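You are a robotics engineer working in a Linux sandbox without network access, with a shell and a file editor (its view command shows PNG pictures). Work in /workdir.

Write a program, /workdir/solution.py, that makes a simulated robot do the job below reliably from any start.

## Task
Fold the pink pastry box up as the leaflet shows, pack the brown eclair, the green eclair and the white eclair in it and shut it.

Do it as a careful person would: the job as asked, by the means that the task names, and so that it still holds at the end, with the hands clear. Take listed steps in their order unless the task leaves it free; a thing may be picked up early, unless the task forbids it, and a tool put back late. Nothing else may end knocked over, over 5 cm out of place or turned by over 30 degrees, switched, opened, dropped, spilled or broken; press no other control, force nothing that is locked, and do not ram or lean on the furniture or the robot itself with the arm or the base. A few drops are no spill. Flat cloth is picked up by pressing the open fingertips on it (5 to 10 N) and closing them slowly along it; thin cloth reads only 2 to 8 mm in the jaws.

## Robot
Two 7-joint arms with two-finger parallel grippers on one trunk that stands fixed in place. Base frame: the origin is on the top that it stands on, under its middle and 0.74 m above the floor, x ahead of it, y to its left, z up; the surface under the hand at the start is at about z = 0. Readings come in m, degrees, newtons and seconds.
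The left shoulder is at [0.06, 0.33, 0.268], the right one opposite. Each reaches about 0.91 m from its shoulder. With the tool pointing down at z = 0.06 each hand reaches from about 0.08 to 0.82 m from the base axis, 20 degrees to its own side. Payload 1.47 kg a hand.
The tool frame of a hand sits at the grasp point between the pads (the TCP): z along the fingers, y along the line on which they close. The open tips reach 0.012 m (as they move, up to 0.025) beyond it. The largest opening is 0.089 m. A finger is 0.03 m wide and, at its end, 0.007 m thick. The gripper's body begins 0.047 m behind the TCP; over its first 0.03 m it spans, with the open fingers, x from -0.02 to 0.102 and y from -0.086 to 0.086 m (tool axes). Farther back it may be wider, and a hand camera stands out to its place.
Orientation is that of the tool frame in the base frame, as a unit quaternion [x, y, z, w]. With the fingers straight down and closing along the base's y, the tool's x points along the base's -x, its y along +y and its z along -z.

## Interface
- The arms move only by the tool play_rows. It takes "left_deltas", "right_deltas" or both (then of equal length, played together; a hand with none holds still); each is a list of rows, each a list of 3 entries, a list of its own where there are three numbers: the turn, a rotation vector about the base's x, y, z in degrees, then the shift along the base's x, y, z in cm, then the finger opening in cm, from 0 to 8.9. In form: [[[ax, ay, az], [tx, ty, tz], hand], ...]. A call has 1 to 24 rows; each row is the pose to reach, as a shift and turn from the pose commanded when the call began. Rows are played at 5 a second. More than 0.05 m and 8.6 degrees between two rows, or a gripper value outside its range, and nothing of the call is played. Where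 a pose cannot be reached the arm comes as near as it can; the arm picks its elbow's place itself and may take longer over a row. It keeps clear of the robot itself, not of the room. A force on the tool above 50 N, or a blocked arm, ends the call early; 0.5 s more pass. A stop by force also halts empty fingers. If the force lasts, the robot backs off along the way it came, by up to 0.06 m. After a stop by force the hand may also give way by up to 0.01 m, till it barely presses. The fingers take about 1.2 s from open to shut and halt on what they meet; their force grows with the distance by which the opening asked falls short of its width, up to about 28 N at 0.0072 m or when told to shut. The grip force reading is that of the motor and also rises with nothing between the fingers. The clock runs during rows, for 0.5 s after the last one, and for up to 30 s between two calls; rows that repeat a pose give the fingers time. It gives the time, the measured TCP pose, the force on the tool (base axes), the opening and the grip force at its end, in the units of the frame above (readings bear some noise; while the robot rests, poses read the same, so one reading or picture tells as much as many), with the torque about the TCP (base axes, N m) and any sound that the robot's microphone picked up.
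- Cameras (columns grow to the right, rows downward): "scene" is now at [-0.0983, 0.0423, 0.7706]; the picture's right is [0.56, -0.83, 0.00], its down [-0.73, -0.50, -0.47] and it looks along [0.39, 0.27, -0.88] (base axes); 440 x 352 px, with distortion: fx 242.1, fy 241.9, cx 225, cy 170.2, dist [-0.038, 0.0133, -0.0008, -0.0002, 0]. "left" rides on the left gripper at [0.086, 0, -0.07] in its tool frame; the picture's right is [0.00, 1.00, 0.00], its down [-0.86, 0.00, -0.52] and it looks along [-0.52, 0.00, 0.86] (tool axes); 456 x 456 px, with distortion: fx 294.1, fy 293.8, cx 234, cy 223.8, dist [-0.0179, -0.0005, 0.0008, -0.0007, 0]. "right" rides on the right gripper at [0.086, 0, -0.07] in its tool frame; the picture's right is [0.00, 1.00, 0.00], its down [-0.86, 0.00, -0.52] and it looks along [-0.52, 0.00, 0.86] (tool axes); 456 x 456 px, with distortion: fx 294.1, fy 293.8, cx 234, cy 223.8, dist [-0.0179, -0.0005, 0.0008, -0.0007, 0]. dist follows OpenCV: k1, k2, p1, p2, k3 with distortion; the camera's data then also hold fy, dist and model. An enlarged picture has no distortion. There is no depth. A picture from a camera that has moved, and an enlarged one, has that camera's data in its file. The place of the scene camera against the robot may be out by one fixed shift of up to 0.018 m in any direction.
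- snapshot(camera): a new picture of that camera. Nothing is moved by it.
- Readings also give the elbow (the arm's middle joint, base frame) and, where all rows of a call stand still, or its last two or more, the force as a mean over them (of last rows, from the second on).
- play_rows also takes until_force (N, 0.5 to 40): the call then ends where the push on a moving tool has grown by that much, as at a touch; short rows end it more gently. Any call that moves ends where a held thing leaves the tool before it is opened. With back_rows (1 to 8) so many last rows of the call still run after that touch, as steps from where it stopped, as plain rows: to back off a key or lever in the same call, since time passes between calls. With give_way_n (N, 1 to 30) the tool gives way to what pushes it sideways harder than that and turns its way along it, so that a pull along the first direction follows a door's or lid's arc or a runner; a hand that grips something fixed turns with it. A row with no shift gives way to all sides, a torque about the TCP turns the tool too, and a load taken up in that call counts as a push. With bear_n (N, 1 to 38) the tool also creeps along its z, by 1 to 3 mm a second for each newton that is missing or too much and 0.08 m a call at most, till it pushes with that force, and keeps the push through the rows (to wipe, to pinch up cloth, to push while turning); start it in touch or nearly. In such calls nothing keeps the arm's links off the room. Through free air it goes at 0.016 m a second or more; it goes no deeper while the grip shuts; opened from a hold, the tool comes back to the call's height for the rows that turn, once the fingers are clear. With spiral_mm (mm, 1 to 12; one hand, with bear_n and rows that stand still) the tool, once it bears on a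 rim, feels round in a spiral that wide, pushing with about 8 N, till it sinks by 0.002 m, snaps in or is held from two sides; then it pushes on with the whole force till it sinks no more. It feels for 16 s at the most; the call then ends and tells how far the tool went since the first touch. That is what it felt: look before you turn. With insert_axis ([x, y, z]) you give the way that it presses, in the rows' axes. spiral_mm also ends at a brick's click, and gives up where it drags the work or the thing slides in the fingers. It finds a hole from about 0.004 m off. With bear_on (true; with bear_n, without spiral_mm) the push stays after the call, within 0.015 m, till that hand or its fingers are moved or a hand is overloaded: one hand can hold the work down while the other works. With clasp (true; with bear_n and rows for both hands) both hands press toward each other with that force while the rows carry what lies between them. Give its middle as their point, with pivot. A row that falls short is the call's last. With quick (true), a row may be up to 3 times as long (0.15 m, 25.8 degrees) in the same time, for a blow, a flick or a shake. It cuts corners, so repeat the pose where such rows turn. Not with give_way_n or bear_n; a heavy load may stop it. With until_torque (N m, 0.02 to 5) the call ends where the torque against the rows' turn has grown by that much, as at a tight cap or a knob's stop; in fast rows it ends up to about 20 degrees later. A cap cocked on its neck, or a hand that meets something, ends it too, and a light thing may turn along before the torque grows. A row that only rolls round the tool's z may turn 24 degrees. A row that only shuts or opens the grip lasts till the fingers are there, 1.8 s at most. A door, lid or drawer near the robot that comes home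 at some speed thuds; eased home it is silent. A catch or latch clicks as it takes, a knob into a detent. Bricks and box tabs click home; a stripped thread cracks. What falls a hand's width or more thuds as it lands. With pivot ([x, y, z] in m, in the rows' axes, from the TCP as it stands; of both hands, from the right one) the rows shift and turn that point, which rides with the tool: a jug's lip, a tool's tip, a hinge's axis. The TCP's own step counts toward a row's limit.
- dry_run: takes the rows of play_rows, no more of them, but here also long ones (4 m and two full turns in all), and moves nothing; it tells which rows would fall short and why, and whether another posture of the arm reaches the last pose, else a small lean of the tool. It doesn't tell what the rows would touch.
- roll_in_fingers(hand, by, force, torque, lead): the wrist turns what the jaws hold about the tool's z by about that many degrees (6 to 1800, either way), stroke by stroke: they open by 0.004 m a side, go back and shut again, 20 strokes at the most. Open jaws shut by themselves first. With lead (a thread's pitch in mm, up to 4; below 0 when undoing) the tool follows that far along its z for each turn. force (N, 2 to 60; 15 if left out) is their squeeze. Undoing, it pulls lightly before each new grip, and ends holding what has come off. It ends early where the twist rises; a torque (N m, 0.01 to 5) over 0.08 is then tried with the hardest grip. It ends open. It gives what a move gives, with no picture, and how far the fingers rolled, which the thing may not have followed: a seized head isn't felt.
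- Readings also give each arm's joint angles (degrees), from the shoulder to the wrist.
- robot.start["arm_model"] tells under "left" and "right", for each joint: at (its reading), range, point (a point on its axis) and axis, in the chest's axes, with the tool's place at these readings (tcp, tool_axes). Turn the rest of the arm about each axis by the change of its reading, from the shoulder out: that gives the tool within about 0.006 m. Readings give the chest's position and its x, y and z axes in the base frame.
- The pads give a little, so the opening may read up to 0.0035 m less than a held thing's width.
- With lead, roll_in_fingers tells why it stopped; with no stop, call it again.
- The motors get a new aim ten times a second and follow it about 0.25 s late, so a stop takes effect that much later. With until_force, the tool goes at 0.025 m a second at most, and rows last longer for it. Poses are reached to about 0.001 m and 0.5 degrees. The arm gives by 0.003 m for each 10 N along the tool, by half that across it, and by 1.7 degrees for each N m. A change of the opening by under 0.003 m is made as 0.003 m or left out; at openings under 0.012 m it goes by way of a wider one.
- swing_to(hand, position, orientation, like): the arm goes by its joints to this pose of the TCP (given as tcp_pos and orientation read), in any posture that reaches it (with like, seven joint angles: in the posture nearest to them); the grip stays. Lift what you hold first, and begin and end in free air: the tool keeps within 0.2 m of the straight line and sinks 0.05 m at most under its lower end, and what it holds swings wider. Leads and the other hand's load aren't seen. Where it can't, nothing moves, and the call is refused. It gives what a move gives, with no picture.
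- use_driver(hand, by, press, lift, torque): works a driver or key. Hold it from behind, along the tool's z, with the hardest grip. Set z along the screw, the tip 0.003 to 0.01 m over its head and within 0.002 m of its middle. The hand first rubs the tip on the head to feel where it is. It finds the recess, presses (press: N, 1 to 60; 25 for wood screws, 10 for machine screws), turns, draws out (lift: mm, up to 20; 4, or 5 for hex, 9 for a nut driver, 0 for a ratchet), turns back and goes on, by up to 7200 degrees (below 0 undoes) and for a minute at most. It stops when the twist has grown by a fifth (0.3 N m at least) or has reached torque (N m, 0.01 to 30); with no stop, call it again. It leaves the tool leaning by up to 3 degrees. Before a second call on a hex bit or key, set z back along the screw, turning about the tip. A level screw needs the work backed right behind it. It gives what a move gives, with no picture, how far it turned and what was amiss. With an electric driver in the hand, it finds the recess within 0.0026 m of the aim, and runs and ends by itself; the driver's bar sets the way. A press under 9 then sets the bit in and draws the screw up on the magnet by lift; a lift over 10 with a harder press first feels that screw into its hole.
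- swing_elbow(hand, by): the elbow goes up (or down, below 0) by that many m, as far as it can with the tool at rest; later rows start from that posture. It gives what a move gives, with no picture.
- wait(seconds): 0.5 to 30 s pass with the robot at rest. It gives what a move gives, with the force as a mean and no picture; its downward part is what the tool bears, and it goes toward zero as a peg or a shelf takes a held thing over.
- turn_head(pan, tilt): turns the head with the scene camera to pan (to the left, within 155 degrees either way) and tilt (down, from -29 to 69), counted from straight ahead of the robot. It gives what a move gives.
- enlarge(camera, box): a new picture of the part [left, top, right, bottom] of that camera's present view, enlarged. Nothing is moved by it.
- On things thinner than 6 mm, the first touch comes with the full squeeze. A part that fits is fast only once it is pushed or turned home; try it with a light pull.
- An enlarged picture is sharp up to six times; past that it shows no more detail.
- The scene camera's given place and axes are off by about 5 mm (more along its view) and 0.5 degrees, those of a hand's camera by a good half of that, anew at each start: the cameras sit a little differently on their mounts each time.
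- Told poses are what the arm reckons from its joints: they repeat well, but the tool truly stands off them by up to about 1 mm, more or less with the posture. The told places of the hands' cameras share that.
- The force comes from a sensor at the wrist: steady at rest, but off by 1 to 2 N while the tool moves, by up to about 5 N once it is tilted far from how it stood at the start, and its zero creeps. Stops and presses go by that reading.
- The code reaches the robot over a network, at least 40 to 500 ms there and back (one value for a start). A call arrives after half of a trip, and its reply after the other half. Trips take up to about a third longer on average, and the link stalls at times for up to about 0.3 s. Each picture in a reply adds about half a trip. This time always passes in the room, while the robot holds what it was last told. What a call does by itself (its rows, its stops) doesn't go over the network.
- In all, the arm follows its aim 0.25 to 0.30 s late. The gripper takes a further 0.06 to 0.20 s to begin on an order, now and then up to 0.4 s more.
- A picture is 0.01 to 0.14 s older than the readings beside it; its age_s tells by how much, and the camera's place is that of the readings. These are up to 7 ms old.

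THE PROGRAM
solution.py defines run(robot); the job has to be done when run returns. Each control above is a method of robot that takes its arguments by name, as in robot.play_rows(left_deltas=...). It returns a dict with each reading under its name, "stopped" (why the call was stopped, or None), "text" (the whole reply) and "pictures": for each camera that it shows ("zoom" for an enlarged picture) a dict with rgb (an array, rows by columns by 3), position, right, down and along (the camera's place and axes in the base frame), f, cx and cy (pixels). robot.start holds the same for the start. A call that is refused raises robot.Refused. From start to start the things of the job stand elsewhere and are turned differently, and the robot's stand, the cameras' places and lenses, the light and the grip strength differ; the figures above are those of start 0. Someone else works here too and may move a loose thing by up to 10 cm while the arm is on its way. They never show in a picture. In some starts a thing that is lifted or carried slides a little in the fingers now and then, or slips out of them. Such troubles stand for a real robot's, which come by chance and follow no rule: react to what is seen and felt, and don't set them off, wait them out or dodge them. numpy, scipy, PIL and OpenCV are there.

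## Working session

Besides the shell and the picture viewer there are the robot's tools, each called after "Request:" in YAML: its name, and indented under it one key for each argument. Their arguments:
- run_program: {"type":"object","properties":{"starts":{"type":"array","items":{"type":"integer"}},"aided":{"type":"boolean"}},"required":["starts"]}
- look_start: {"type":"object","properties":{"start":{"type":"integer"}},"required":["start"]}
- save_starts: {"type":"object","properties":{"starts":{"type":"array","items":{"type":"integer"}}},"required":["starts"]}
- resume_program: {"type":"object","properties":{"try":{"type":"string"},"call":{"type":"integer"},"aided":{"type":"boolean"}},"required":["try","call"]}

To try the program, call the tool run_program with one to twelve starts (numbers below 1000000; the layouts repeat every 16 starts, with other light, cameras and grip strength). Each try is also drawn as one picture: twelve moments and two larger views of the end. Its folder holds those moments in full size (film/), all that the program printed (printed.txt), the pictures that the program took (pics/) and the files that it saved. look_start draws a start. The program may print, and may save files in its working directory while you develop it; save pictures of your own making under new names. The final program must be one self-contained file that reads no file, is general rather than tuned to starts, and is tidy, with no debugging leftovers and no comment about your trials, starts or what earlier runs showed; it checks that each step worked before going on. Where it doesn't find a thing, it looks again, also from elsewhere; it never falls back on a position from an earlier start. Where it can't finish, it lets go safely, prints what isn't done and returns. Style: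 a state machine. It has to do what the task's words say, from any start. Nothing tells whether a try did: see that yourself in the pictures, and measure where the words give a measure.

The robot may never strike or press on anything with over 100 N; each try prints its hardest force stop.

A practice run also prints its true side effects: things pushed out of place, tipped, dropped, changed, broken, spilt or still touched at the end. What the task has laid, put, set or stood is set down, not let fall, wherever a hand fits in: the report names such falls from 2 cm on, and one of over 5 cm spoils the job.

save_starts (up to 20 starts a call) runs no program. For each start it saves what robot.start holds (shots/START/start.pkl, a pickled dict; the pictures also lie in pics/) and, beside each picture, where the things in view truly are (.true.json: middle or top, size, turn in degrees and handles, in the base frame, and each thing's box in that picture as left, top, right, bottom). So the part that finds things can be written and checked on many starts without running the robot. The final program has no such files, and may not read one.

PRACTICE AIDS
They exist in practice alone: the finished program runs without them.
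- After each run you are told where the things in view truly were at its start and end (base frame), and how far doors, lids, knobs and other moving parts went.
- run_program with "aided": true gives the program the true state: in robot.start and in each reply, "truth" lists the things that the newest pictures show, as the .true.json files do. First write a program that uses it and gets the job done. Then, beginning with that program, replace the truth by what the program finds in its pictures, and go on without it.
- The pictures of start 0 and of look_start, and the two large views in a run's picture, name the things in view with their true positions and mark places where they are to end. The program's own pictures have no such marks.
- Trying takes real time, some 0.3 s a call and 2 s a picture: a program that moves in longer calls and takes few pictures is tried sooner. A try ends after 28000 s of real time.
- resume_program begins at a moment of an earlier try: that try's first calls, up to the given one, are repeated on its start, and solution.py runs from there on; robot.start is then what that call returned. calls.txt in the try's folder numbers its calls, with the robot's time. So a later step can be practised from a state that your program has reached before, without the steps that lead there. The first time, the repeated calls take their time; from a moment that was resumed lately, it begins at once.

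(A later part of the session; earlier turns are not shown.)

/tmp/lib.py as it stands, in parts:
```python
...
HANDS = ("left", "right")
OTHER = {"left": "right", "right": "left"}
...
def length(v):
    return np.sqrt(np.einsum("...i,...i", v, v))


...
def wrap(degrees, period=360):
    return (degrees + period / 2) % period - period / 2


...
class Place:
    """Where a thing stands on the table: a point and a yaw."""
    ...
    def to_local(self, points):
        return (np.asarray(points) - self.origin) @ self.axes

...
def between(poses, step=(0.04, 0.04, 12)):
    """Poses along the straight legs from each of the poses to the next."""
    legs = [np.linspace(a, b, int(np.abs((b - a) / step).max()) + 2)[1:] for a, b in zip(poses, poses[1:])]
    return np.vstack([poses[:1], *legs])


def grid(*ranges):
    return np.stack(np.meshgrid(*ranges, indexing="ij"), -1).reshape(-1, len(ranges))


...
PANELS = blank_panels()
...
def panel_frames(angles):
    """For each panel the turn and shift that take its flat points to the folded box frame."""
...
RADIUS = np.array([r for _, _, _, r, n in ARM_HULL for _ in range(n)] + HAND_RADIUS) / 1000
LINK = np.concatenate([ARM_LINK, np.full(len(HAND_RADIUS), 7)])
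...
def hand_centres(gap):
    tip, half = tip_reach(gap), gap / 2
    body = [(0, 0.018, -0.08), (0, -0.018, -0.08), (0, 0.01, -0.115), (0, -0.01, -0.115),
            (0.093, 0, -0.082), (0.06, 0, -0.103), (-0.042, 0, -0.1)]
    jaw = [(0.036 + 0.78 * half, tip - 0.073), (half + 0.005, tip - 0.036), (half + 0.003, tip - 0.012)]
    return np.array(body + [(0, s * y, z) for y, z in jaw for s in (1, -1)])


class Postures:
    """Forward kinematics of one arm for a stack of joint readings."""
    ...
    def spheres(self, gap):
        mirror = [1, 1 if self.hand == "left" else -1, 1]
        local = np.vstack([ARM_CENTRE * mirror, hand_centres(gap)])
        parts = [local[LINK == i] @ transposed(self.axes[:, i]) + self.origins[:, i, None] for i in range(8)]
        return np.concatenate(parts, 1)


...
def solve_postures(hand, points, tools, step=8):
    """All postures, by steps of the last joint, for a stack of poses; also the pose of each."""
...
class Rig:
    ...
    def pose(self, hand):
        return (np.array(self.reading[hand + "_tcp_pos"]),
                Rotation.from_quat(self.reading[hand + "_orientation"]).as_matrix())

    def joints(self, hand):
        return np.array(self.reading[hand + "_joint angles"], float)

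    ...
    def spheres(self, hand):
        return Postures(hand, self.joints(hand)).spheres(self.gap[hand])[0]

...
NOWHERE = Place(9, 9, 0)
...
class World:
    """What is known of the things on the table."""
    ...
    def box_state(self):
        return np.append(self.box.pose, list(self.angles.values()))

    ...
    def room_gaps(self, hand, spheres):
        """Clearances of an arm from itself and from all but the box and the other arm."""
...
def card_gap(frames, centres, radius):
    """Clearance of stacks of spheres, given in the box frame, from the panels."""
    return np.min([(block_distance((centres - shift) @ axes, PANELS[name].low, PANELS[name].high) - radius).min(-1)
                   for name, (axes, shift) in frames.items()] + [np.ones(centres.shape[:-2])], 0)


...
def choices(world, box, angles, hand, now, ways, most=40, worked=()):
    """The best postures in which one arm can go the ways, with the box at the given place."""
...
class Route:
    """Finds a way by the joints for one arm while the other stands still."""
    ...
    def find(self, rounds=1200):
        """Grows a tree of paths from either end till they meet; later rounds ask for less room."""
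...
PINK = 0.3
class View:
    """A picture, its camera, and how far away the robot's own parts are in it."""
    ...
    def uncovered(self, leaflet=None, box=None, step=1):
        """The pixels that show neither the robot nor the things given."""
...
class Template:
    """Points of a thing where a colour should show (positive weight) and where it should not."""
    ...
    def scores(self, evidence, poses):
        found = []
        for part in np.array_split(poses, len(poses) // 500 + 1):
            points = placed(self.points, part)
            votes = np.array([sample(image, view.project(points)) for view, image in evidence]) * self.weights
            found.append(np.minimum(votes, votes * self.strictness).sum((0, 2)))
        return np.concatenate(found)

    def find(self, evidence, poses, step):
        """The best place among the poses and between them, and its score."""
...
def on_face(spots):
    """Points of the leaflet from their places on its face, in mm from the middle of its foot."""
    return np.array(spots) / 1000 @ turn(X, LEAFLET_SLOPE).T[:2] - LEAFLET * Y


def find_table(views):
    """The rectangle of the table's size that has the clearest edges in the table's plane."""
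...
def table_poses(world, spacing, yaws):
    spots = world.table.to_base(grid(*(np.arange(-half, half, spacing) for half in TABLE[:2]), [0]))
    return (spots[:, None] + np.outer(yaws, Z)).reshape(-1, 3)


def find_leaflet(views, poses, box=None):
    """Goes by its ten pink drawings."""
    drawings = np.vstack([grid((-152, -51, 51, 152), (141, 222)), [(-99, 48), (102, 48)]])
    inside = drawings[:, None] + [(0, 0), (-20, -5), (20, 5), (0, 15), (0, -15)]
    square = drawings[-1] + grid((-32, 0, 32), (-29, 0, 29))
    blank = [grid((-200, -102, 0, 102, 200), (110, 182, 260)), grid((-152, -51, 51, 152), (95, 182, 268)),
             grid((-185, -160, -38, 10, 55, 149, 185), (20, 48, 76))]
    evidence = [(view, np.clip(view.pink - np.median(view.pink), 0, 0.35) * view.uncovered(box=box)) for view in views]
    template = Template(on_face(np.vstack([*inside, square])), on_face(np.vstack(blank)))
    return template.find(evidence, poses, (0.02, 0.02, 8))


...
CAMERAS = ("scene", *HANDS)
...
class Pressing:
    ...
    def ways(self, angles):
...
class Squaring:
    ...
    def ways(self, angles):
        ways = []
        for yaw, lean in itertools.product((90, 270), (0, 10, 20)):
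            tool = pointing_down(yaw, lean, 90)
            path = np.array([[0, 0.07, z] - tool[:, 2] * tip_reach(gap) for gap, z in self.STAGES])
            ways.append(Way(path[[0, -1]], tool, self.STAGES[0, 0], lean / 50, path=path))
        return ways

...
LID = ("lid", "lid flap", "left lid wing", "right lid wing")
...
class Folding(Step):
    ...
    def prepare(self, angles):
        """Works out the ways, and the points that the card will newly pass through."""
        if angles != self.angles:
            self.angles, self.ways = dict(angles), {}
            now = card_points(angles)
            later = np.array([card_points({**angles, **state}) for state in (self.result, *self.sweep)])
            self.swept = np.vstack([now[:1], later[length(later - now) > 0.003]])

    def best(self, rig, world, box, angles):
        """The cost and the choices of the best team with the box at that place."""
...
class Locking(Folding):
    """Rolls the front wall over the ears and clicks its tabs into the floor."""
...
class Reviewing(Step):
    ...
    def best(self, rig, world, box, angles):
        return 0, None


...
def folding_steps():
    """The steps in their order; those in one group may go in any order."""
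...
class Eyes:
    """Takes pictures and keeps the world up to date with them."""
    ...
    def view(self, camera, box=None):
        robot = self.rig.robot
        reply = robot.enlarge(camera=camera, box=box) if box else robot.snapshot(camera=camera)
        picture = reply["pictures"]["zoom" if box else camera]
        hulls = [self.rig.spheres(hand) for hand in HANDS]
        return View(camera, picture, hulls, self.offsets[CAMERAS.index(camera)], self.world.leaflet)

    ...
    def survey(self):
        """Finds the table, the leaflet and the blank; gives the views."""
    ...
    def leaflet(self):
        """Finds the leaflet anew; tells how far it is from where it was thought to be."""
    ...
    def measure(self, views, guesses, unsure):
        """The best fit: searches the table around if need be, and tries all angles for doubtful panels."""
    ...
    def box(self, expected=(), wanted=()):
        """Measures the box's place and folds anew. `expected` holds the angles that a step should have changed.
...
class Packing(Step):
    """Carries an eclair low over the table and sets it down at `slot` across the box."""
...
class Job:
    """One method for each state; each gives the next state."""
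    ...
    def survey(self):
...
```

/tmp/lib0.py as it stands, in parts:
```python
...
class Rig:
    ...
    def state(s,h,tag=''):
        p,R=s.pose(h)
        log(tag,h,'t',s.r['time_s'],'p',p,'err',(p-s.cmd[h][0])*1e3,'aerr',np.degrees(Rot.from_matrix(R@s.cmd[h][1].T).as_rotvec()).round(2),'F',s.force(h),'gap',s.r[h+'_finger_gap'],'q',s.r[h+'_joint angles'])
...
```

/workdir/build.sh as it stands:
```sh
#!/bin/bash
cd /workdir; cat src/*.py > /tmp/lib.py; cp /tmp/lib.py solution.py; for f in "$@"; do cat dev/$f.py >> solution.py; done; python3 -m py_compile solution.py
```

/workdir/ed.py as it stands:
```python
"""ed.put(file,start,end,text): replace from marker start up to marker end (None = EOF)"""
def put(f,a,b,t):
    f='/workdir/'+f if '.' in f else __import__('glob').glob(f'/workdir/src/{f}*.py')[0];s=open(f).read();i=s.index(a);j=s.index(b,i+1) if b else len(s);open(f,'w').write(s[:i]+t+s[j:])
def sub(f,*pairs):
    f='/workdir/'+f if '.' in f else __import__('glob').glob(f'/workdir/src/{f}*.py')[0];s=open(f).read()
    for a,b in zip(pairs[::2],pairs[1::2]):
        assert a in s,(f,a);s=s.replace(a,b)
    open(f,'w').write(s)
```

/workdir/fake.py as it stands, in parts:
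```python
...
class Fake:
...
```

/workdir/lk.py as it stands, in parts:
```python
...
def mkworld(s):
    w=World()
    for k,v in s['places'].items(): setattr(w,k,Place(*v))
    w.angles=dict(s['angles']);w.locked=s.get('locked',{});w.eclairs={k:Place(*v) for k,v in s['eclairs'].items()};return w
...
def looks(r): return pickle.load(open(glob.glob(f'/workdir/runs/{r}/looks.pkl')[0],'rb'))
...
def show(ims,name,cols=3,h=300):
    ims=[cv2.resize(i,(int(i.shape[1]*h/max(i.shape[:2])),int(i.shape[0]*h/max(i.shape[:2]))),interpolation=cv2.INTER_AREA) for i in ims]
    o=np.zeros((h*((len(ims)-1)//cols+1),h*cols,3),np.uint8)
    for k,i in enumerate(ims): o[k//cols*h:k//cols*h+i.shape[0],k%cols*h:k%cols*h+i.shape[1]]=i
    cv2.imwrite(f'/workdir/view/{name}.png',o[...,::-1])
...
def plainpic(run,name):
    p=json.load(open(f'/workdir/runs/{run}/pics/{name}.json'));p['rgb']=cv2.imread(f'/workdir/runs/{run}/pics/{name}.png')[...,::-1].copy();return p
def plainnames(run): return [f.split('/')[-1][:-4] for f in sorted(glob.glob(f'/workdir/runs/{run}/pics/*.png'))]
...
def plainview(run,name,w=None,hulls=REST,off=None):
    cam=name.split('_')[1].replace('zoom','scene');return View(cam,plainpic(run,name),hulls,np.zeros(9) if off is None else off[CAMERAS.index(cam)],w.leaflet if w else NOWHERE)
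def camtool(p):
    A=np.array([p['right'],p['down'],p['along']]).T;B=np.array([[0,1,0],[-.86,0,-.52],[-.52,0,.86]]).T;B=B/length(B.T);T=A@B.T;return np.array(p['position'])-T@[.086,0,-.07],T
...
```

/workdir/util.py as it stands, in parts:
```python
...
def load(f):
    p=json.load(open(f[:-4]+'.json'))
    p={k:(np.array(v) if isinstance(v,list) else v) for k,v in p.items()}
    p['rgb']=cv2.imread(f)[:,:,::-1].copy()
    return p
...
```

```bash
cd /workdir; cat >> lk.py <<'E'
def restjoints(run,name):
    h=name.split('_')[1];p,T=camtool(plainpic(run,name));q=np.array([[15,-25,0,75,0,130,j] for j in range(-170,171)],float);return q[length((Postures(h,q).tool-T).reshape(-1,9)).argmin()]
def plainsurvey(run):
    N=plainnames(run);hulls=[Postures(h,restjoints(run,n)).spheres(.089)[0] for h,n in zip(HANDS,N[8:10])];w=World();e=Eyes(None,w);it=iter(N[3:])
    e.view=lambda *a:View(a[0],plainpic(run,next(it)),hulls,e.offsets[CAMERAS.index(a[0])],w.leaflet);e.head_view=lambda pan:e.view('scene')
    vs=e.survey();print(run,'table',w.table.pose,'leaflet',w.leaflet.pose,'box',w.box.pose);return w,e,vs
E
./py <<'E'
r='077_start81'
w,e,vs=plainsurvey(r)
for n in '031_right 043_left 052_right 063_right'.split(): print(n,camtool(plainpic(r,n))[0])
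show([plainpic(r,n)['rgb'] for n in '017_scene 031_right 043_left 044_zoom 052_right 053_zoom 057_zoom 063_right'.split()],'a',4,300)
E
```

```text
077_start81 table [ -0.037  -0.185 269.25 ] leaflet [  0.159  -0.078 270.5  ] box [  0.208  -0.128 339.985]
031_right [ 0.102 -0.513  0.183]
043_left [ 0.228 -0.082  0.324]
052_right [ 0.229 -0.117  0.322]
063_right [ 0.198 -0.078  0.303]
```

View /workdir/view/a.png

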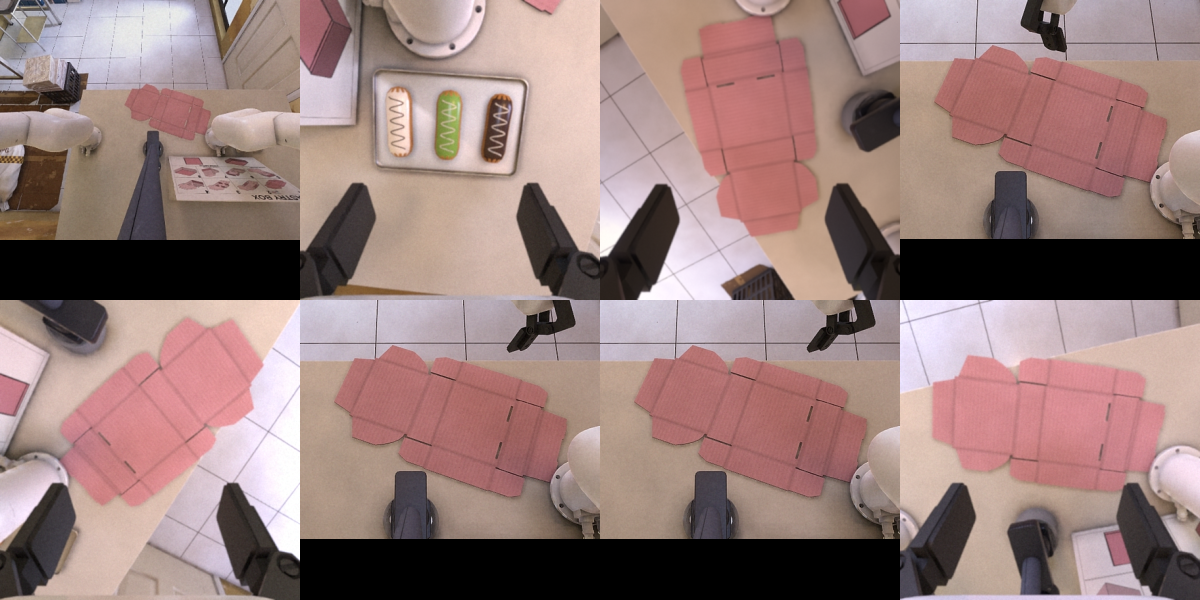

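```bash
cd /workdir; sed -n '/def stray_card/,/def find(/p' src/e_see.py; cat > /tmp/sv.py <<'E'
SV={}
for r in [f'077_start{n}' for n in range(80,92)]:
    N=plainnames(r);hulls=[Postures(h,restjoints(r,n)).spheres(.089)[0] for h,n in zip(HANDS,N[8:10])]
    SV[r]=[(n.split('_')[1],plainpic(r,n),hulls) for n in N[3:10]]
for f in sorted(glob.glob('runs/0[67]*/looks.pkl')):
    r=f.split('/')[1]
    if int(r[:3])<64: continue
    for l in looks(r)[:1]:
        if l['kind']=='survey' and len(l['pics'])==7: SV[r]=[(p['camera'],dict(p,rgb=rgb(p)),[Postures(h,p['joints'][h]).spheres(p['gap'][h])[0] for h in HANDS]) for p in l['pics']]
one={}
for r in SV: one[int(r.split('start')[1])]=r
SV={r:SV[r] for r in one.values()}
pickle.dump(SV,open('/tmp/SV.pkl','wb'));print(len(SV),sorted(one))
E
./py < /tmp/sv.py; nproc
```

```text
    def stray_card(self, box, step=6):
        """How much that is pink shows round a shape of the box but not on it, in square cm."""
        eye, rays = self.mount()[0], self.rays(self.pixels[::step, ::step])
        middle = box.at(0, 0.08 * Y + 0.04 * Z) - eye
        stray = (self.pink[::step, ::step] > PINK) & self.uncovered(self.leaflet, step=step)
        stray &= (box.depth(eye, rays) > 8) & (length(np.cross(rays, middle)) < 0.28)
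        return ndimage.binary_erosion(stray).sum() * (100 * step * length(middle) / self.focal[0]) ** 2


def sample(image, pixels, how=cv2.INTER_LINEAR):
    """An image's values at a list or a table of pixels; zero outside it."""
    found = cv2.remap(np.asarray(image, np.float32), np.array(pixels, np.float32, ndmin=3), None, how)
    return found.reshape(pixels.shape[:-1] + image.shape[2:])


class Template:
    """Points of a thing where a colour should show (positive weight) and where it should not."""

    def __init__(self, inside, outside, strictness=1):
        self.points = np.vstack([inside, outside])
        self.weights = np.concatenate([np.full(len(inside), 1 / len(inside)), np.full(len(outside), -1 / len(outside))])
        self.strictness = strictness

    def scores(self, evidence, poses):
        found = []
        for part in np.array_split(poses, len(poses) // 500 + 1):
            points = placed(self.points, part)
            votes = np.array([sample(image, view.project(points)) for view, image in evidence]) * self.weights
            found.append(np.minimum(votes, votes * self.strictness).sum((0, 2)))
        return np.concatenate(found)

    def find(self, evidence, poses, step):
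60 [0, 1, 2, 3, 4, 5, 6, 7, 8, 10, 11, 12, 17, 18, 21, 24, 25, 29, 30, 31, 32, 35, 36, 37, 38, 39, 42, 43, 44, 48, 50, 51, 53, 54, 57, 58, 60, 64, 65, 67, 68, 69, 71, 72, 75, 76, 77, 78, 80, 81, 82, 83, 84, 85, 86, 87, 88, 89, 90, 91]
2
```

```bash
cd /workdir; cat > /tmp/lf2.py <<'E'
SV=pickle.load(open('/tmp/SV.pkl','rb'))
drawings = np.vstack([grid((-152, -51, 51, 152), (141, 222)), [(-99, 48), (102, 48)]])
inside = drawings[:, None] + [(0, 0), (-20, -5), (20, 5), (0, 15), (0, -15)]
square = drawings[-1] + grid((-32, 0, 32), (-29, 0, 29))
blank = [grid((-200, -102, 0, 102, 200), (110, 182, 260)), grid((-152, -51, 51, 152), (95, 182, 268)),
             grid((-185, -160, -38, 10, 55, 149, 185), (20, 48, 76))]
rs=[r for r in SV if int(r.split('start')[1]) in eval(sys.argv[1])]
for r in rs:
    vs=[View(c,p,h,np.zeros(9),NOWHERE) for c,p,h in SV[r]];w=World();w.table,_=find_table(vs[:5])
    ev=[(v,np.clip(v.pink-np.median(v.pink),0,.35)*v.uncovered()) for v in vs];poses=table_poses(w,.02,range(0,360,8));o=[]
    for st in (1,2,3):
        t=Template(on_face(np.vstack([*inside, square])), on_face(np.vstack(blank)),st)
        sc=t.scores(ev,poses);P=poses[np.argsort(-sc)[:3000]]
        a,s=t.find(ev,P,(.02,.02,8));far=P[(length(P[:,:2]-a.pose[:2])>.06)|(np.abs(wrap(P[:,2]-a.yaw))>25)]
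        b,s2=t.find(ev,far,(.02,.02,8));o.append(f'{(a.pose*[1e3,1e3,1]).round().astype(int)} {s:.2f}/{s2:.2f}')
    print(r[9:],*o,flush=True)
E
./py "(81,1,17,65,83)" < /tmp/lf2.py > /tmp/o1 & ./py "(85,87,76,80,84)" < /tmp/lf2.py >/tmp/o2; wait; cat /tmp/o1 /tmp/o2
```

```text
81 [159 -78 270] 0.43/0.41 [-183 -435  327] 0.13/0.11 [ -48 -631  171] 0.06/0.05
83 [-209 -166   79] 0.82/0.52 [-208 -166   79] 0.53/0.21 [-208 -166   79] 0.24/0.04
1 [-125 -284   89] 0.58/0.45 [-125 -287   90] 0.39/0.23 [-120 -486   93] 0.15/0.10
17 [-137 -292   89] 0.72/0.49 [-137 -292   89] 0.50/0.21 [-136 -292   90] 0.28/0.04
65 [-122 -292   90] 0.57/0.47 [-121 -292   90] 0.41/0.21 [-121 -292   90] 0.24/0.11
80 [286  19 230] 0.87/0.47 [286  19 230] 0.54/0.25 [-108  -22  101] 0.18/0.15
84 [441 254 267] 0.69/0.53 [440 255 267] 0.60/0.28 [440 255 267] 0.52/0.23
85 [-190 -202  100] 0.75/0.49 [-190 -202  100] 0.55/0.21 [  29 -352  122] 0.07/0.05
87 [-170   24   91] 0.70/0.45 [-170   24   91] 0.44/0.24 [ 47 489 271] 0.15/0.14
76 [-213 -248   90] 0.65/0.51 [-212 -251   90] 0.47/0.24 [-212 -251   90] 0.29/0.12
```

```bash
cd /workdir; python3 - <<'E'
s=open('/tmp/lf2.py').read()
s=s.replace("rs=[r for r in SV if int(r.split('start')[1]) in eval(sys.argv[1])]","""rs=list(SV)[int(sys.argv[1])::2]
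def broad(v):
    pink=v.pink>PINK
    seeds=ndimage.distance_transform_edt(pink)>0.048*v.focal[0]/v.position[2]
    return ndimage.binary_dilation(ndimage.binary_propagation(seeds,mask=pink),iterations=2)""")
s=s.replace("*v.uncovered())","*(v.uncovered()&~broad(v)))").replace("for st in (1,2,3)","for st in (1,)")
open('/tmp/lf3.py','w').write(s)
E
./py 0 < /tmp/lf3.py > /tmp/o1 & ./py 1 < /tmp/lf3.py >/tmp/o2; wait; cat /tmp/o1 /tmp/o2 | awk '{print $1%16, $0}' | sort -n | cut -d' ' -f2- | tr -s ' ' | paste - - - -
```

```text
0 [281 20 229] 0.82/0.42	32 [288 17 229] 0.85/0.49	48 [293 18 228] 0.74/0.41	64 [291 15 229] 0.77/0.42
80 [286 19 230] 0.85/0.44	1 [-125 -284 89] 0.58/0.31	17 [-137 -292 89] 0.72/0.32	65 [-122 -292 90] 0.57/0.31
81 [-128 -293 90] 0.38/0.30	18 [330 8 234] 0.92/0.48	2 [322 -1 234] 1.01/0.51	50 [323 11 234] 0.91/0.46
82 [321 0 233] 0.96/0.49	3 [-209 -169 79] 0.77/0.37	35 [-192 -169 80] 0.78/0.38	51 [-205 -173 79] 0.76/0.37
67 [-193 -167 79] 0.77/0.36	83 [-209 -166 79] 0.82/0.40	36 [426 256 269] 0.73/0.38	4 [429 257 268] 0.94/0.51
68 [422 267 270] 0.76/0.39	84 [441 254 267] 0.69/0.43	21 [-195 -200 100] 0.73/0.37	37 [-201 -213 98] 0.73/0.37
5 [-200 -196 99] 0.60/0.31	53 [-194 -204 99] 0.72/0.33	69 [-196 -194 100] 0.70/0.34	85 [-190 -202 100] 0.75/0.35
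38 [331 23 221] 0.83/0.42	54 [327 24 222] 0.99/0.61	6 [327 34 221] 0.79/0.41	86 [330 21 220] 0.85/0.41
39 [-175 7 91] 0.83/0.43	7 [-172 20 91] 0.79/0.40	71 [-169 24 90] 0.84/0.40	87 [-170 24 91] 0.70/0.35
24 [307 -38 225] 0.86/0.48	72 [304 -28 226] 1.04/0.51	8 [302 -30 226] 1.10/0.55	88 [309 -38 227] 0.95/0.50
25 [373 33 231] 0.86/0.46	57 [372 41 232] 0.82/0.42	89 [368 32 231] 0.86/0.46	10 [429 293 290] 0.74/0.45
42 [438 285 292] 0.75/0.41	58 [420 294 292] 0.78/0.45	90 [422 299 292] 0.77/0.48	11 [348 15 235] 0.95/0.46
43 [354 0 234] 0.81/0.45	75 [342 18 234] 1.09/0.54	91 [350 6 232] 0.82/0.45	12 [-204 -239 91] 0.69/0.32
44 [-197 -251 91] 0.74/0.33	60 [-199 -244 90] 0.70/0.32	76 [-213 -248 90] 0.65/0.31	29 [443 106 238] 0.89/0.50
77 [438 114 238] 0.91/0.43	30 [358 15 206] 0.84/0.47	78 [357 -8 207] 0.76/0.43	31 [356 7 228] 0.87/0.44
```

```bash
cd /workdir; python3 - <<'E'
s=open('/tmp/lf3.py').read().replace("list(SV)[int(sys.argv[1])::2]","['077_start81']")
s+="""
print(b.pose,[round(t.scores([e],a.pose[None])[0],2) for e in ev],[round(t.scores([e],b.pose[None])[0],2) for e in ev],[round(float(np.median(v.pink)),2) for v in vs])
show([SV[r][i][1]['rgb'] for i in (0,1,4)]+[np.uint8(np.repeat(ev[i][1][...,None],3,2)*700) for i in (0,1,4)],'a',3,330)
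"""
open('/tmp/lf4.py','w').write(s)
E
./py < /tmp/lf4.py
```

```text
81 [-128 -293   90] 0.38/0.30
[-0.169 -0.236 88.   ] [0.04, 0.19, 0.0, 0.01, 0.15, 0.0, -0.01] [0.08, 0.08, 0.0, 0.06, 0.08, 0.0, -0.0] [-0.01, 0.02, 0.01, -0.01, 0.04, 0.08, 0.07]
```

View /workdir/view/a.png

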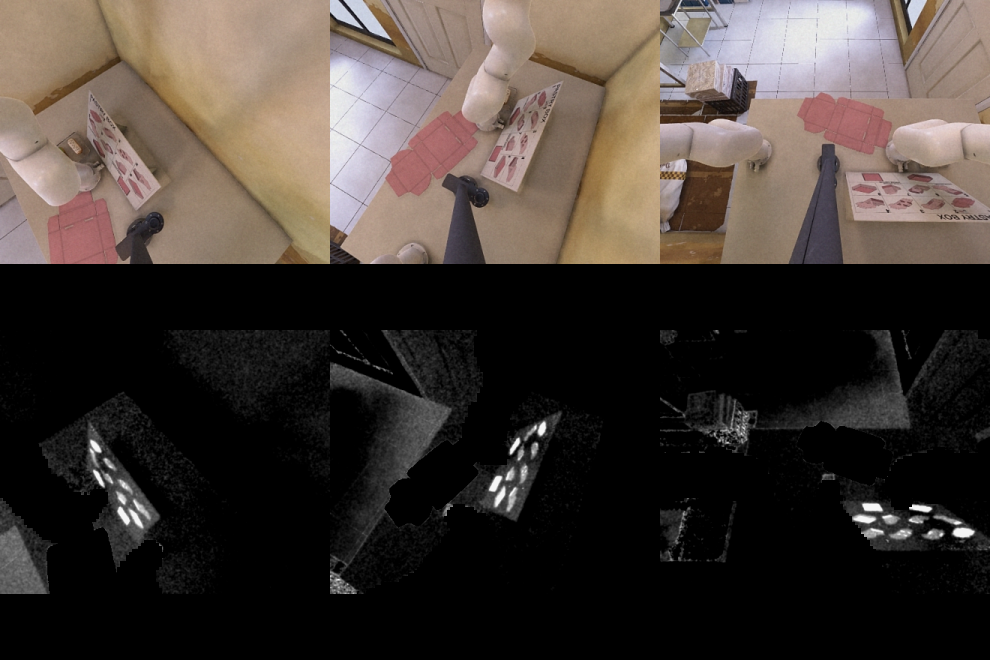

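```bash
cd /workdir; python3 - <<'E'
from ed import *
sub('e','''    evidence = [(view, np.clip(view.pink - np.median(view.pink), 0, 0.35) * view.uncovered(box=box)) for view in views]
''','''    evidence = [(view, np.clip(view.pink - np.median(view.pink), 0, 0.35) * (view.uncovered(box=box) & ~view.card()))
                for view in views]
''','''    def stray_card(self''','''    def card(self):
        """The pink patches that are too broad to be drawings."""
        pink = self.pink > PINK
        broad = ndimage.distance_transform_edt(pink) > 0.048 * self.focal[0] / self.position[2]
        return ndimage.binary_dilation(ndimage.binary_propagation(broad, mask=pink), iterations=2)

    def stray_card(self''')
E
./build.sh k
./py <<'E'
r='077_start87';s=pickle.load(open(f'/tmp/{r}.pkl','rb'));w=mkworld(s)
w0,e,_=plainsurvey(r);e.world=w;off=e.offsets
P={n:camtool(plainpic(r,n)) for n in '572_left 573_right 583_left 584_right 598_left 599_right'.split()}
for n,(p,T) in P.items(): print(n,p,'x',T[:,0],'z',T[:,2])
def hull(n):
    h=n.split('_')[1];p,T=P[n];s=Postures(h,[15,-25,0,75,0,130,0.]).spheres(0)[0];s[LINK==7]=p+hand_centres(0)@T.T;s[LINK==6]=p-T[:,2]*np.linspace(.15,.27,(LINK==6).sum())[:,None];return s
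w.angles.update(Locking().result);w.locked=Locking().result;w.angles.update({'left back ear':86,'right back ear':86,'left lid wing':88,'right lid wing':88,'lid flap':48,'back wall':16})
w.box=Place(.2,0,-5)
H=[hull('572_left'),hull('573_right')];vs=[plainview(r,n,w,H,off) for n in('572_left','573_right','574_zoom')]
f=e.measure(vs,[w.box_state()],['back wall']);print(f.state,f.agreement);w.box=Place(*f.state[:3]);w.angles.update(zip(PANELS,f.state[3:]));A=w.box_state()
w.angles.update({'back wall':38,'lid':3})
H=[hull('583_left'),hull('584_right')];vs=[plainview(r,n,w,H,off) for n in('583_left','584_right','585_zoom')]
f=e.measure(vs,[w.box_state(),A],['back wall','lid']);print(NM,f.state,f.agreement)
pickle.dump((A,f.state,P),open('/tmp/87.pkl','wb'))
b=Place(*f.state[:3]);fr=panel_frames(dict(zip(PANELS,f.state[3:])))
for h in H: print(card_gap(fr,b.to_local(h[LINK==7][:,None]),RADIUS[LINK==7][:,None]))
E
```

```text
077_start87 table [-0.135  0.13  90.   ] leaflet [-0.17   0.024 90.75 ] box [ 0.077  0.151 16.122]
572_left [0.249 0.324 0.074] x [ 0.875 -0.232 -0.425] z [-0.476 -0.569 -0.67 ]
573_right [ 0.19  -0.03   0.106] x [-0.773  0.532  0.346] z [-0.283  0.2   -0.938]
583_left [0.236 0.228 0.172] x [ 0.875 -0.232 -0.426] z [-0.477 -0.569 -0.67 ]
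584_right [ 0.19  -0.03   0.106] x [-0.773  0.536  0.341] z [-0.28   0.194 -0.94 ]
598_left [ 0.055 -0.18   0.134] x [-0.207  0.957 -0.204] z [ 0.048 -0.198 -0.979]
599_right [ 0.197 -0.167  0.588] x [-0.931  0.366  0.001] z [ 0.     0.002 -1.   ]
[ 0.174  0.013 -4.548  0.    89.217 80.982 99.    14.449  0.362 45.021 89.341 89.501 84.728 87.078 89.567 89.5   87.758 88.347] 0.9358288770053476
['f', 'fw', 'wt', 'iw', 'bw', 'l', 'lf', 'ls', 'lfe', 'lbe', 'llw', 'rs', 'rfe', 'rbe', 'rlw'] [ 0.172  0.011 -5.242  0.    88.984 80.936 99.01  40.207  3.451 45.367 89.235 89.503 84.989 86.682 89.543 89.5   86.944 87.845] 0.952808988764045
[ 0.055  0.06   0.086  0.088  0.088  0.102  0.098  0.049  0.063  0.015  0.019 -0.005  0.   ]
[0.091 0.088 0.118 0.118 0.143 0.157 0.101 0.084 0.079 0.051 0.048 0.033 0.03 ]
```

```bash
cd /workdir; cat > /tmp/r87.py <<'E'
from fake import Fake
r='077_start87';s=pickle.load(open(f'/tmp/{r}.pkl','rb'));w=mkworld(s);A,B,P=pickle.load(open('/tmp/87.pkl','rb'))
j=Job(Fake(L,0));j.world=w;rig=j.rig;rig.reading=dict(rig.reading)
w.box=Place(*A[:3]);w.angles=dict(zip(PANELS,A[3:]));w.locked=Locking().result
push=folding_steps()[-1][0];push.prepare(w.angles)
def match(ch,n,k): return [c for c in ch if length(Postures(c.hand,c.joints[k]).tcp[0]-P[n][0])<.012 and np.abs(Postures(c.hand,c.joints[k]).tool[0]-P[n][1]).max()<.06]
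now=np.array([15,0,0,110,0,70,0.])
Lw=match(choices(w,w.box,w.angles,'left',now,push.work.ways(w.angles),200,LID),'583_left',-1)
Rh=match(choices(w,w.box,w.angles,'right',now,push.holder.ways(w.angles),600),'584_right',0)
print([(c.joints[-1].round(),round(c.cost,1)) for c in Lw[:4]],[(c.joints[0].round(),round(c.cost,1)) for c in Rh[:4]],sep='\n')
w.box=Place(*B[:3]);w.angles=dict(zip(PANELS,B[3:]))
q,_=solve_postures('left',*P['598_left']);g=np.min(w.room_gaps('left',Postures('left',q).spheres(.05)),0);q=q[(g>.015)&(Postures('left',q).elbow[:,2]>.42)];print(len(q),q[::max(len(q)//5,1)].round())
rq=np.array([[s_,-25,0,75,0,130,j_] for s_ in(15,-15,50) for j_ in range(-150,151)],float);a=Postures('right',rq);print(length(a.tcp-P['599_right'][0]).min())
q2,_=solve_postures('right',*P['599_right']);print(q2[np.abs(q2[:,2])+np.abs(q2[:,4])<25].round())
E
./py < /tmp/r87.py
```

```text
[(array([ 113.,   41., -125.,  153.,   45.,  108.,  -46.]), 1.3), (array([  17.,   13.,  -29.,  140., -146.,  -75.,  139.]), 1.5), (array([ 49., -42., -56., 158.,   7.,  77.,   2.]), 1.7), (array([-130.,  -24.,  114.,  142., -139.,  -83.,  125.]), 2.5)]
[(array([  40.,  -16.,   18.,  155.,   36.,   45., -116.]), 0.6), (array([  91.,  -19.,  -36.,  157.,   15.,   39., -100.]), 0.9), (array([-62.,  34., 113., 157., -18.,  39., -76.]), 1.0), (array([  75.,   14.,  -30.,  130., -143.,  -49.,   52.]), 1.0)]
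23 [[  16.   47.   86.  123.  -64.   59. -124.]
 [  60.    9.   32.  128.  -14.   34. -156.]
 [-155.  -21. -111.  126.  -37.   40. -140.]
 [  56.   45.   61.   92.  128.  -61.   52.]
 [ 115.   36.  -36.   89. -157.  -51.   -4.]
 [-109.  -35. -147.   89.  151.  -53.   36.]]
0.0006405216994562928
[[  14.  -27.   15.   75.    9.  131. -124.]
 [  32.  -26.    8.   75.    5.  130. -116.]
 [  51.  -25.   -1.   75.   -0.  130. -108.]
 [  70.  -26.   -9.   75.   -5.  130. -100.]]
```

```bash
cd /workdir; cat /tmp/r87.py | sed 's/^print.*//; s/;print(.*$//' > /tmp/r87b.py; cat >> /tmp/r87b.py <<'E'
fr=panel_frames(w.angles)
for lw in Lw[:3]:
  for rh in Rh[:2]:
    rig.reading['left_joint angles']=list(lw.joints[-1]);rig.reading['right_joint angles']=list(rh.joints[0]);rig.gap={'left':0.,'right':0.}
    c,team=Packing('brown',.037).best(rig,w,w.box,w.angles)
    if not team: print('none');continue
    print(round(c,1),team[0].hand,team[0].joints[0].round(),team[1].joints[0].round())
    at={'left':lw.joints[-1],'right':team[1].joints[0]}
    for h,a,b,gap in (('right',rh.joints[0],team[1].joints[0],0),('left',lw.joints[-1],team[0].joints[0],.05)):
      o=[]
      for t in range(1 if h=='right' else 4):
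        R=Route(w,h,gap,Postures(OTHER[h],at[OTHER[h]]).spheres(0)[0],a,b);p=R.find()
        if not p: o.append('x');continue
        J=between(np.array(p),[1.5]*7);S=w.box.to_local(Postures(h,J).spheres(gap))
        g7=card_gap(fr,S[:,LINK>=6],RADIUS[LINK>=6]);g5=card_gap(fr,S[:,(LINK<6)&(LINK>0)],RADIUS[(LINK<6)&(LINK>0)])
        o.append(f'n{len(between(np.array(p),[36]*6+[72]))-1} s{g7[0]*1e3:.0f} h{g7.min()*1e3:.0f}@{g7.argmin()}/{(g7<0).sum()} a{g5.min()*1e3:.0f}')
      print('  ',h,*o,sep=' | ')
E
./py < /tmp/r87b.py
```

```text
5.3 left [  58.    9.   33.  128.  -14.   33. -156.] [  50.  -25.    0.   75.    0.  130. -116.]
   | right | n3 s31 h31@0/0 a255
   | left | n6 s2 h1@3/0 a76 | n6 s2 h0@2/0 a76 | n6 s2 h-0@2/1 a76 | n6 s2 h1@4/0 a76
5.3 left [  58.    9.   33.  128.  -14.   33. -156.] [  50.  -25.    0.   75.    0.  130. -100.]
   | right | n3 s31 h31@0/0 a249
   | left | n6 s2 h-0@1/1 a76 | n6 s2 h2@4/0 a76 | n6 s2 h-0@2/1 a76 | n6 s2 h1@3/0 a76
5.4 left [  18.   31.   78.  125.  -50.   46. -132.] [  50.  -25.    0.   75.    0.  130. -116.]
   | right | n3 s31 h31@0/0 a255
   | left | n6 s2 h1@1/0 a79 | n5 s2 h2@1/0 a83 | n4 s2 h2@2/0 a69 | n5 s2 h1@1/0 a83
5.4 left [  18.   31.   78.  125.  -50.   46. -132.] [  50.  -25.    0.   75.    0.  130. -100.]
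   | right | n3 s31 h31@0/0 a249
   | left | n6 s2 h1@2/0 a83 | n6 s2 h2@2/0 a83 | n5 s2 h2@2/0 a79 | n5 s2 h2@0/0 a83
5.1 left [  58.    9.   33.  128.  -14.   33. -156.] [  50.  -25.    0.   75.    0.  130. -116.]
   | right | n3 s31 h31@0/0 a255
   | left | n4 s2 h2@3/0 a80 | n4 s2 h2@3/0 a80 | n4 s2 h2@3/0 a80 | n4 s2 h2@3/0 a80
5.1 left [  58.    9.   33.  128.  -14.   33. -156.] [  50.  -25.    0.   75.    0.  130. -100.]
   | right | n3 s31 h31@0/0 a249
   | left | n4 s2 h2@1/0 a80 | n4 s2 h2@3/0 a80 | n4 s2 h2@3/0 a80 | n4 s2 h2@2/0 a80
```

```bash
cd /workdir; ./py <<'E'
r='077_start83';N=[n for n in plainnames(r) if 'zoom' in n];print(len(N))
sel=N[50:122:3];print(sel)
def lab(n):
    im=plainpic(r,n)['rgb'];cv2.putText(im,n[:-5],(5,40),0,1.3,(0,0,0),3);return im
show([lab(n) for n in sel],'a',6,210)
E
```

```text
73
['693_zoom', '726_zoom', '767_zoom', '809_zoom', '858_zoom', '891_zoom', '936_zoom', '981_zoom']
```

View /workdir/view/a.png

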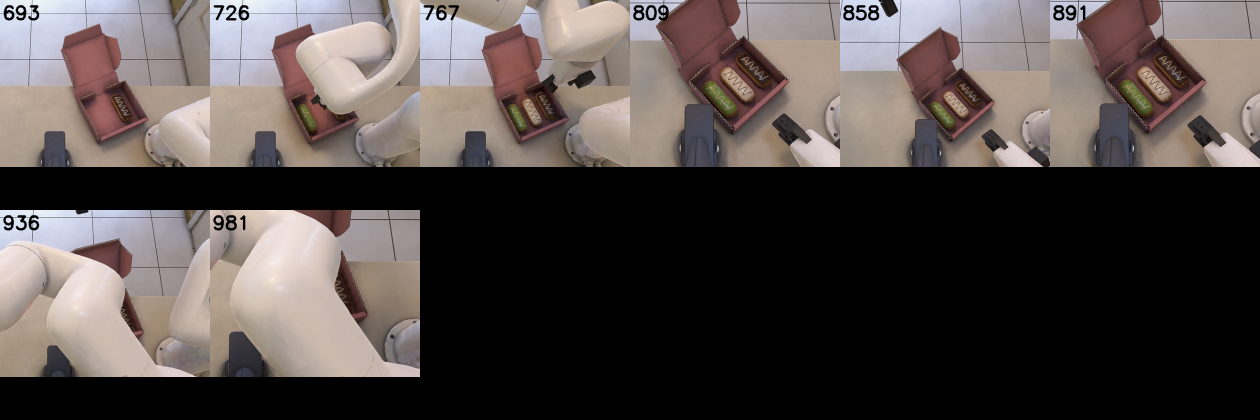

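```bash
cd /workdir; cat >> lk.py <<'E'
def handhull(run,n):
    h=n.split('_')[1];p,T=camtool(plainpic(run,n));s=Postures(h,[15,-25,0,75,0,130,0.]).spheres(0)[0];s[LINK==7]=p+hand_centres(0)@T.T;s[LINK==6]=p-T[:,2]*np.linspace(.15,.27,(LINK==6).sum())[:,None];return s
def triplets(run):
    N=plainnames(run);return [N[i:i+3] for i in range(len(N)-2) if [n.split('_')[1] for n in N[i:i+3]]==['left','right','zoom']]
E
./py <<'E'
r='077_start83';N=[n for n in plainnames(r) if 'zoom' in n]
sel=[n for n in N if 420<int(n[:-5])<800];print(sel)
def lab(n):
    im=plainpic(r,n)['rgb'];cv2.putText(im,n[:-5],(5,40),0,1.3,(0,0,0),3);return im
show([lab(n) for n in sel[:21]],'a',7,200)
E
```

```text
['423_zoom', '437_zoom', '453_zoom', '465_zoom', '481_zoom', '494_zoom', '503_zoom', '516_zoom', '532_zoom', '535_zoom', '546_zoom', '555_zoom', '566_zoom', '579_zoom', '598_zoom', '609_zoom', '615_zoom', '631_zoom', '640_zoom', '664_zoom', '675_zoom', '693_zoom', '704_zoom', '718_zoom', '726_zoom', '736_zoom', '747_zoom', '767_zoom', '777_zoom', '797_zoom']
```

View /workdir/view/a.png

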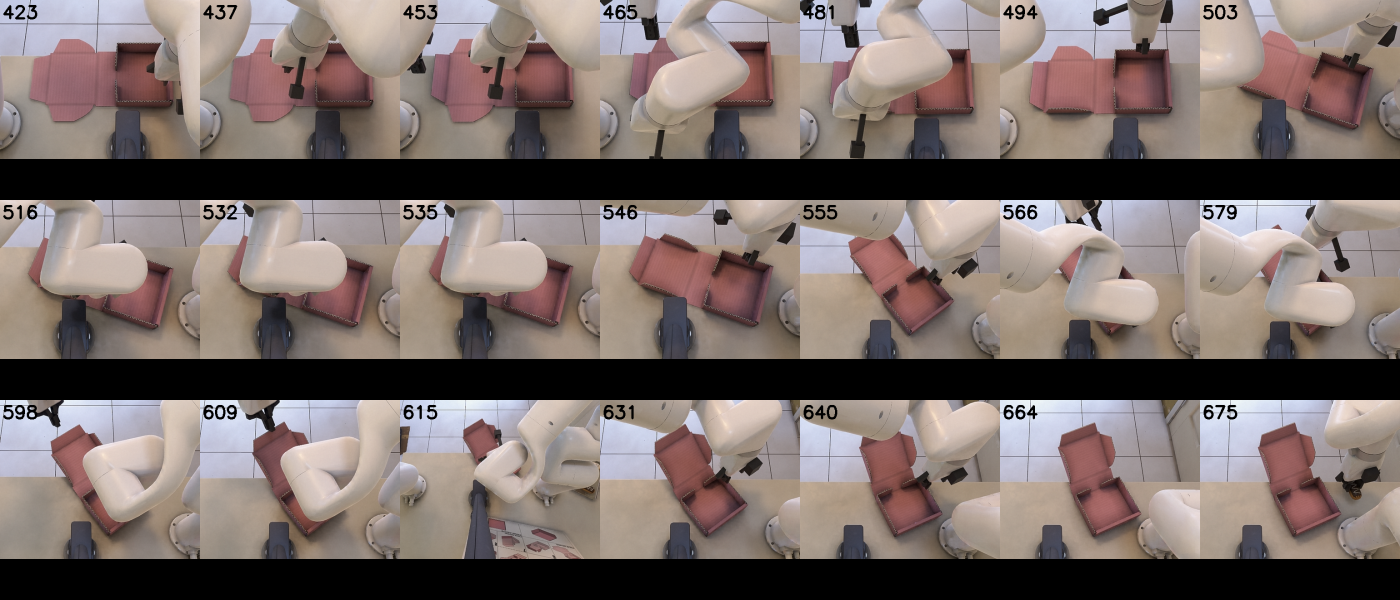

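```bash
cd /workdir; ./py <<'E'
r='077_start83';w,e,_=plainsurvey(r);off=e.offsets
w.angles.update(Locking().result);w.locked=Locking().result;w.angles.update({'left back ear':86,'right back ear':86,'left lid wing':88,'right lid wing':88,'lid flap':48})
G={546:(.2,-.12,-15,0),555:(.2,-.1,-55,0),579:(.2,-.1,-55,16),598:(.2,-.1,-55,16),609:(.2,-.1,-55,38),631:(.2,-.1,-55,38),664:(.18,-.12,-68,38),767:(.18,-.12,-68,38),797:(.14,-.08,-45,38),809:(.14,-.08,-45,45)}
ims=[]
for T in triplets(r):
    k=int(T[2][:-5])
    if k not in G: continue
    H=[handhull(r,n) for n in T[:2]];vs=[plainview(r,n,w,H,off) for n in T]
    if k in(546,555,664,797): w.box=Place(*G[k][:3])
    w.angles['back wall']=G[k][3]
    f=e.measure(vs,[w.box_state()],['back wall','right lid wing']+['lid']*(k>800));w.box=Place(*f.state[:3]);d=dict(zip(NM,f.state[3:]));sd=dict(zip(NM,np.sqrt(np.diag(f.errors))[3:]))
    print(k,f.state[:3],round(f.agreement,2),*[f'{n}{d[n]:.0f}±{sd[n]:.0f}' for n in('bw','l','llw','rlw','lbe','rbe')],[w.box.to_local(camtool(plainpic(r,n))[0]) for n in T[:2]])
    if k in(555,579,598): ims+=[plainpic(r,n)['rgb'] for n in T[:2]]
show(ims,'a',3,330)
E
```

```text
077_start83 table [-0.15 -0.18 90.  ] leaflet [-0.209 -0.166 78.75 ] box [  0.086  -0.16  333.049]
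546 [  0.118  -0.161 -19.675] 0.93 bw1±2 l-0±3 llw87±1 rlw89±1 lbe87±1 rbe86±1 [array([0.085, 0.002, 0.115]), array([ 0.177, -0.057,  0.588])]
555 [  0.153  -0.107 -53.892] 0.82 bw1±2 l-0±2 llw88±1 rlw88±2 lbe86±1 rbe86±1 [array([0.084, 0.001, 0.116]), array([ 0.202, -0.008,  0.588])]
579 [  0.154  -0.104 -54.259] 0.53 bw14±2 l-0±3 llw88±2 rlw86±3 lbe87±1 rbe87±1 [array([-0.001, -0.036,  0.106]), array([0.066, 0.103, 0.166])]
598 [  0.155  -0.104 -54.218] 0.83 bw14±2 l-0±3 llw88±1 rlw88±2 lbe87±1 rbe87±1 [array([-0.002,  0.323,  0.086]), array([ 0.   , -0.03 ,  0.102])]
609 [  0.155  -0.104 -54.157] 0.86 bw36±2 l-1±3 llw87±1 rlw70±2 lbe88±1 rbe87±1 [array([-0.   ,  0.227,  0.184]), array([ 0.   , -0.03 ,  0.102])]
631 [  0.153  -0.105 -54.423] 0.88 bw34±2 l-1±3 llw88±1 rlw70±2 lbe87±1 rbe87±1 [array([0.085, 0.029, 0.115]), array([ 0.203, -0.007,  0.588])]
664 [  0.153  -0.175 -66.616] 0.95 bw34±2 l-0±2 llw88±1 rlw67±2 lbe87±2 rbe86±2 [array([-0.368,  0.28 ,  0.589]), array([ 0.283, -0.224,  0.132])]
767 [  0.154  -0.172 -66.468] 0.87 bw35±2 l-1±3 llw88±1 rlw71±2 lbe87±1 rbe86±1 [array([0.085, 0.027, 0.115]), array([0.138, 0.061, 0.588])]
797 [  0.138  -0.079 -47.077] 0.88 bw36±1 l-2±2 llw88±1 rlw68±2 lbe88±2 rbe87±1 [array([0.   , 0.291, 0.161]), array([-0.013, -0.143,  0.101])]
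809 [  0.137  -0.082 -48.731] 0.9 bw44±1 l20±1 llw88±1 rlw69±2 lbe86±1 rbe86±1 [array([-0.009,  0.219,  0.191]), array([-0.012, -0.14 ,  0.097])]
```

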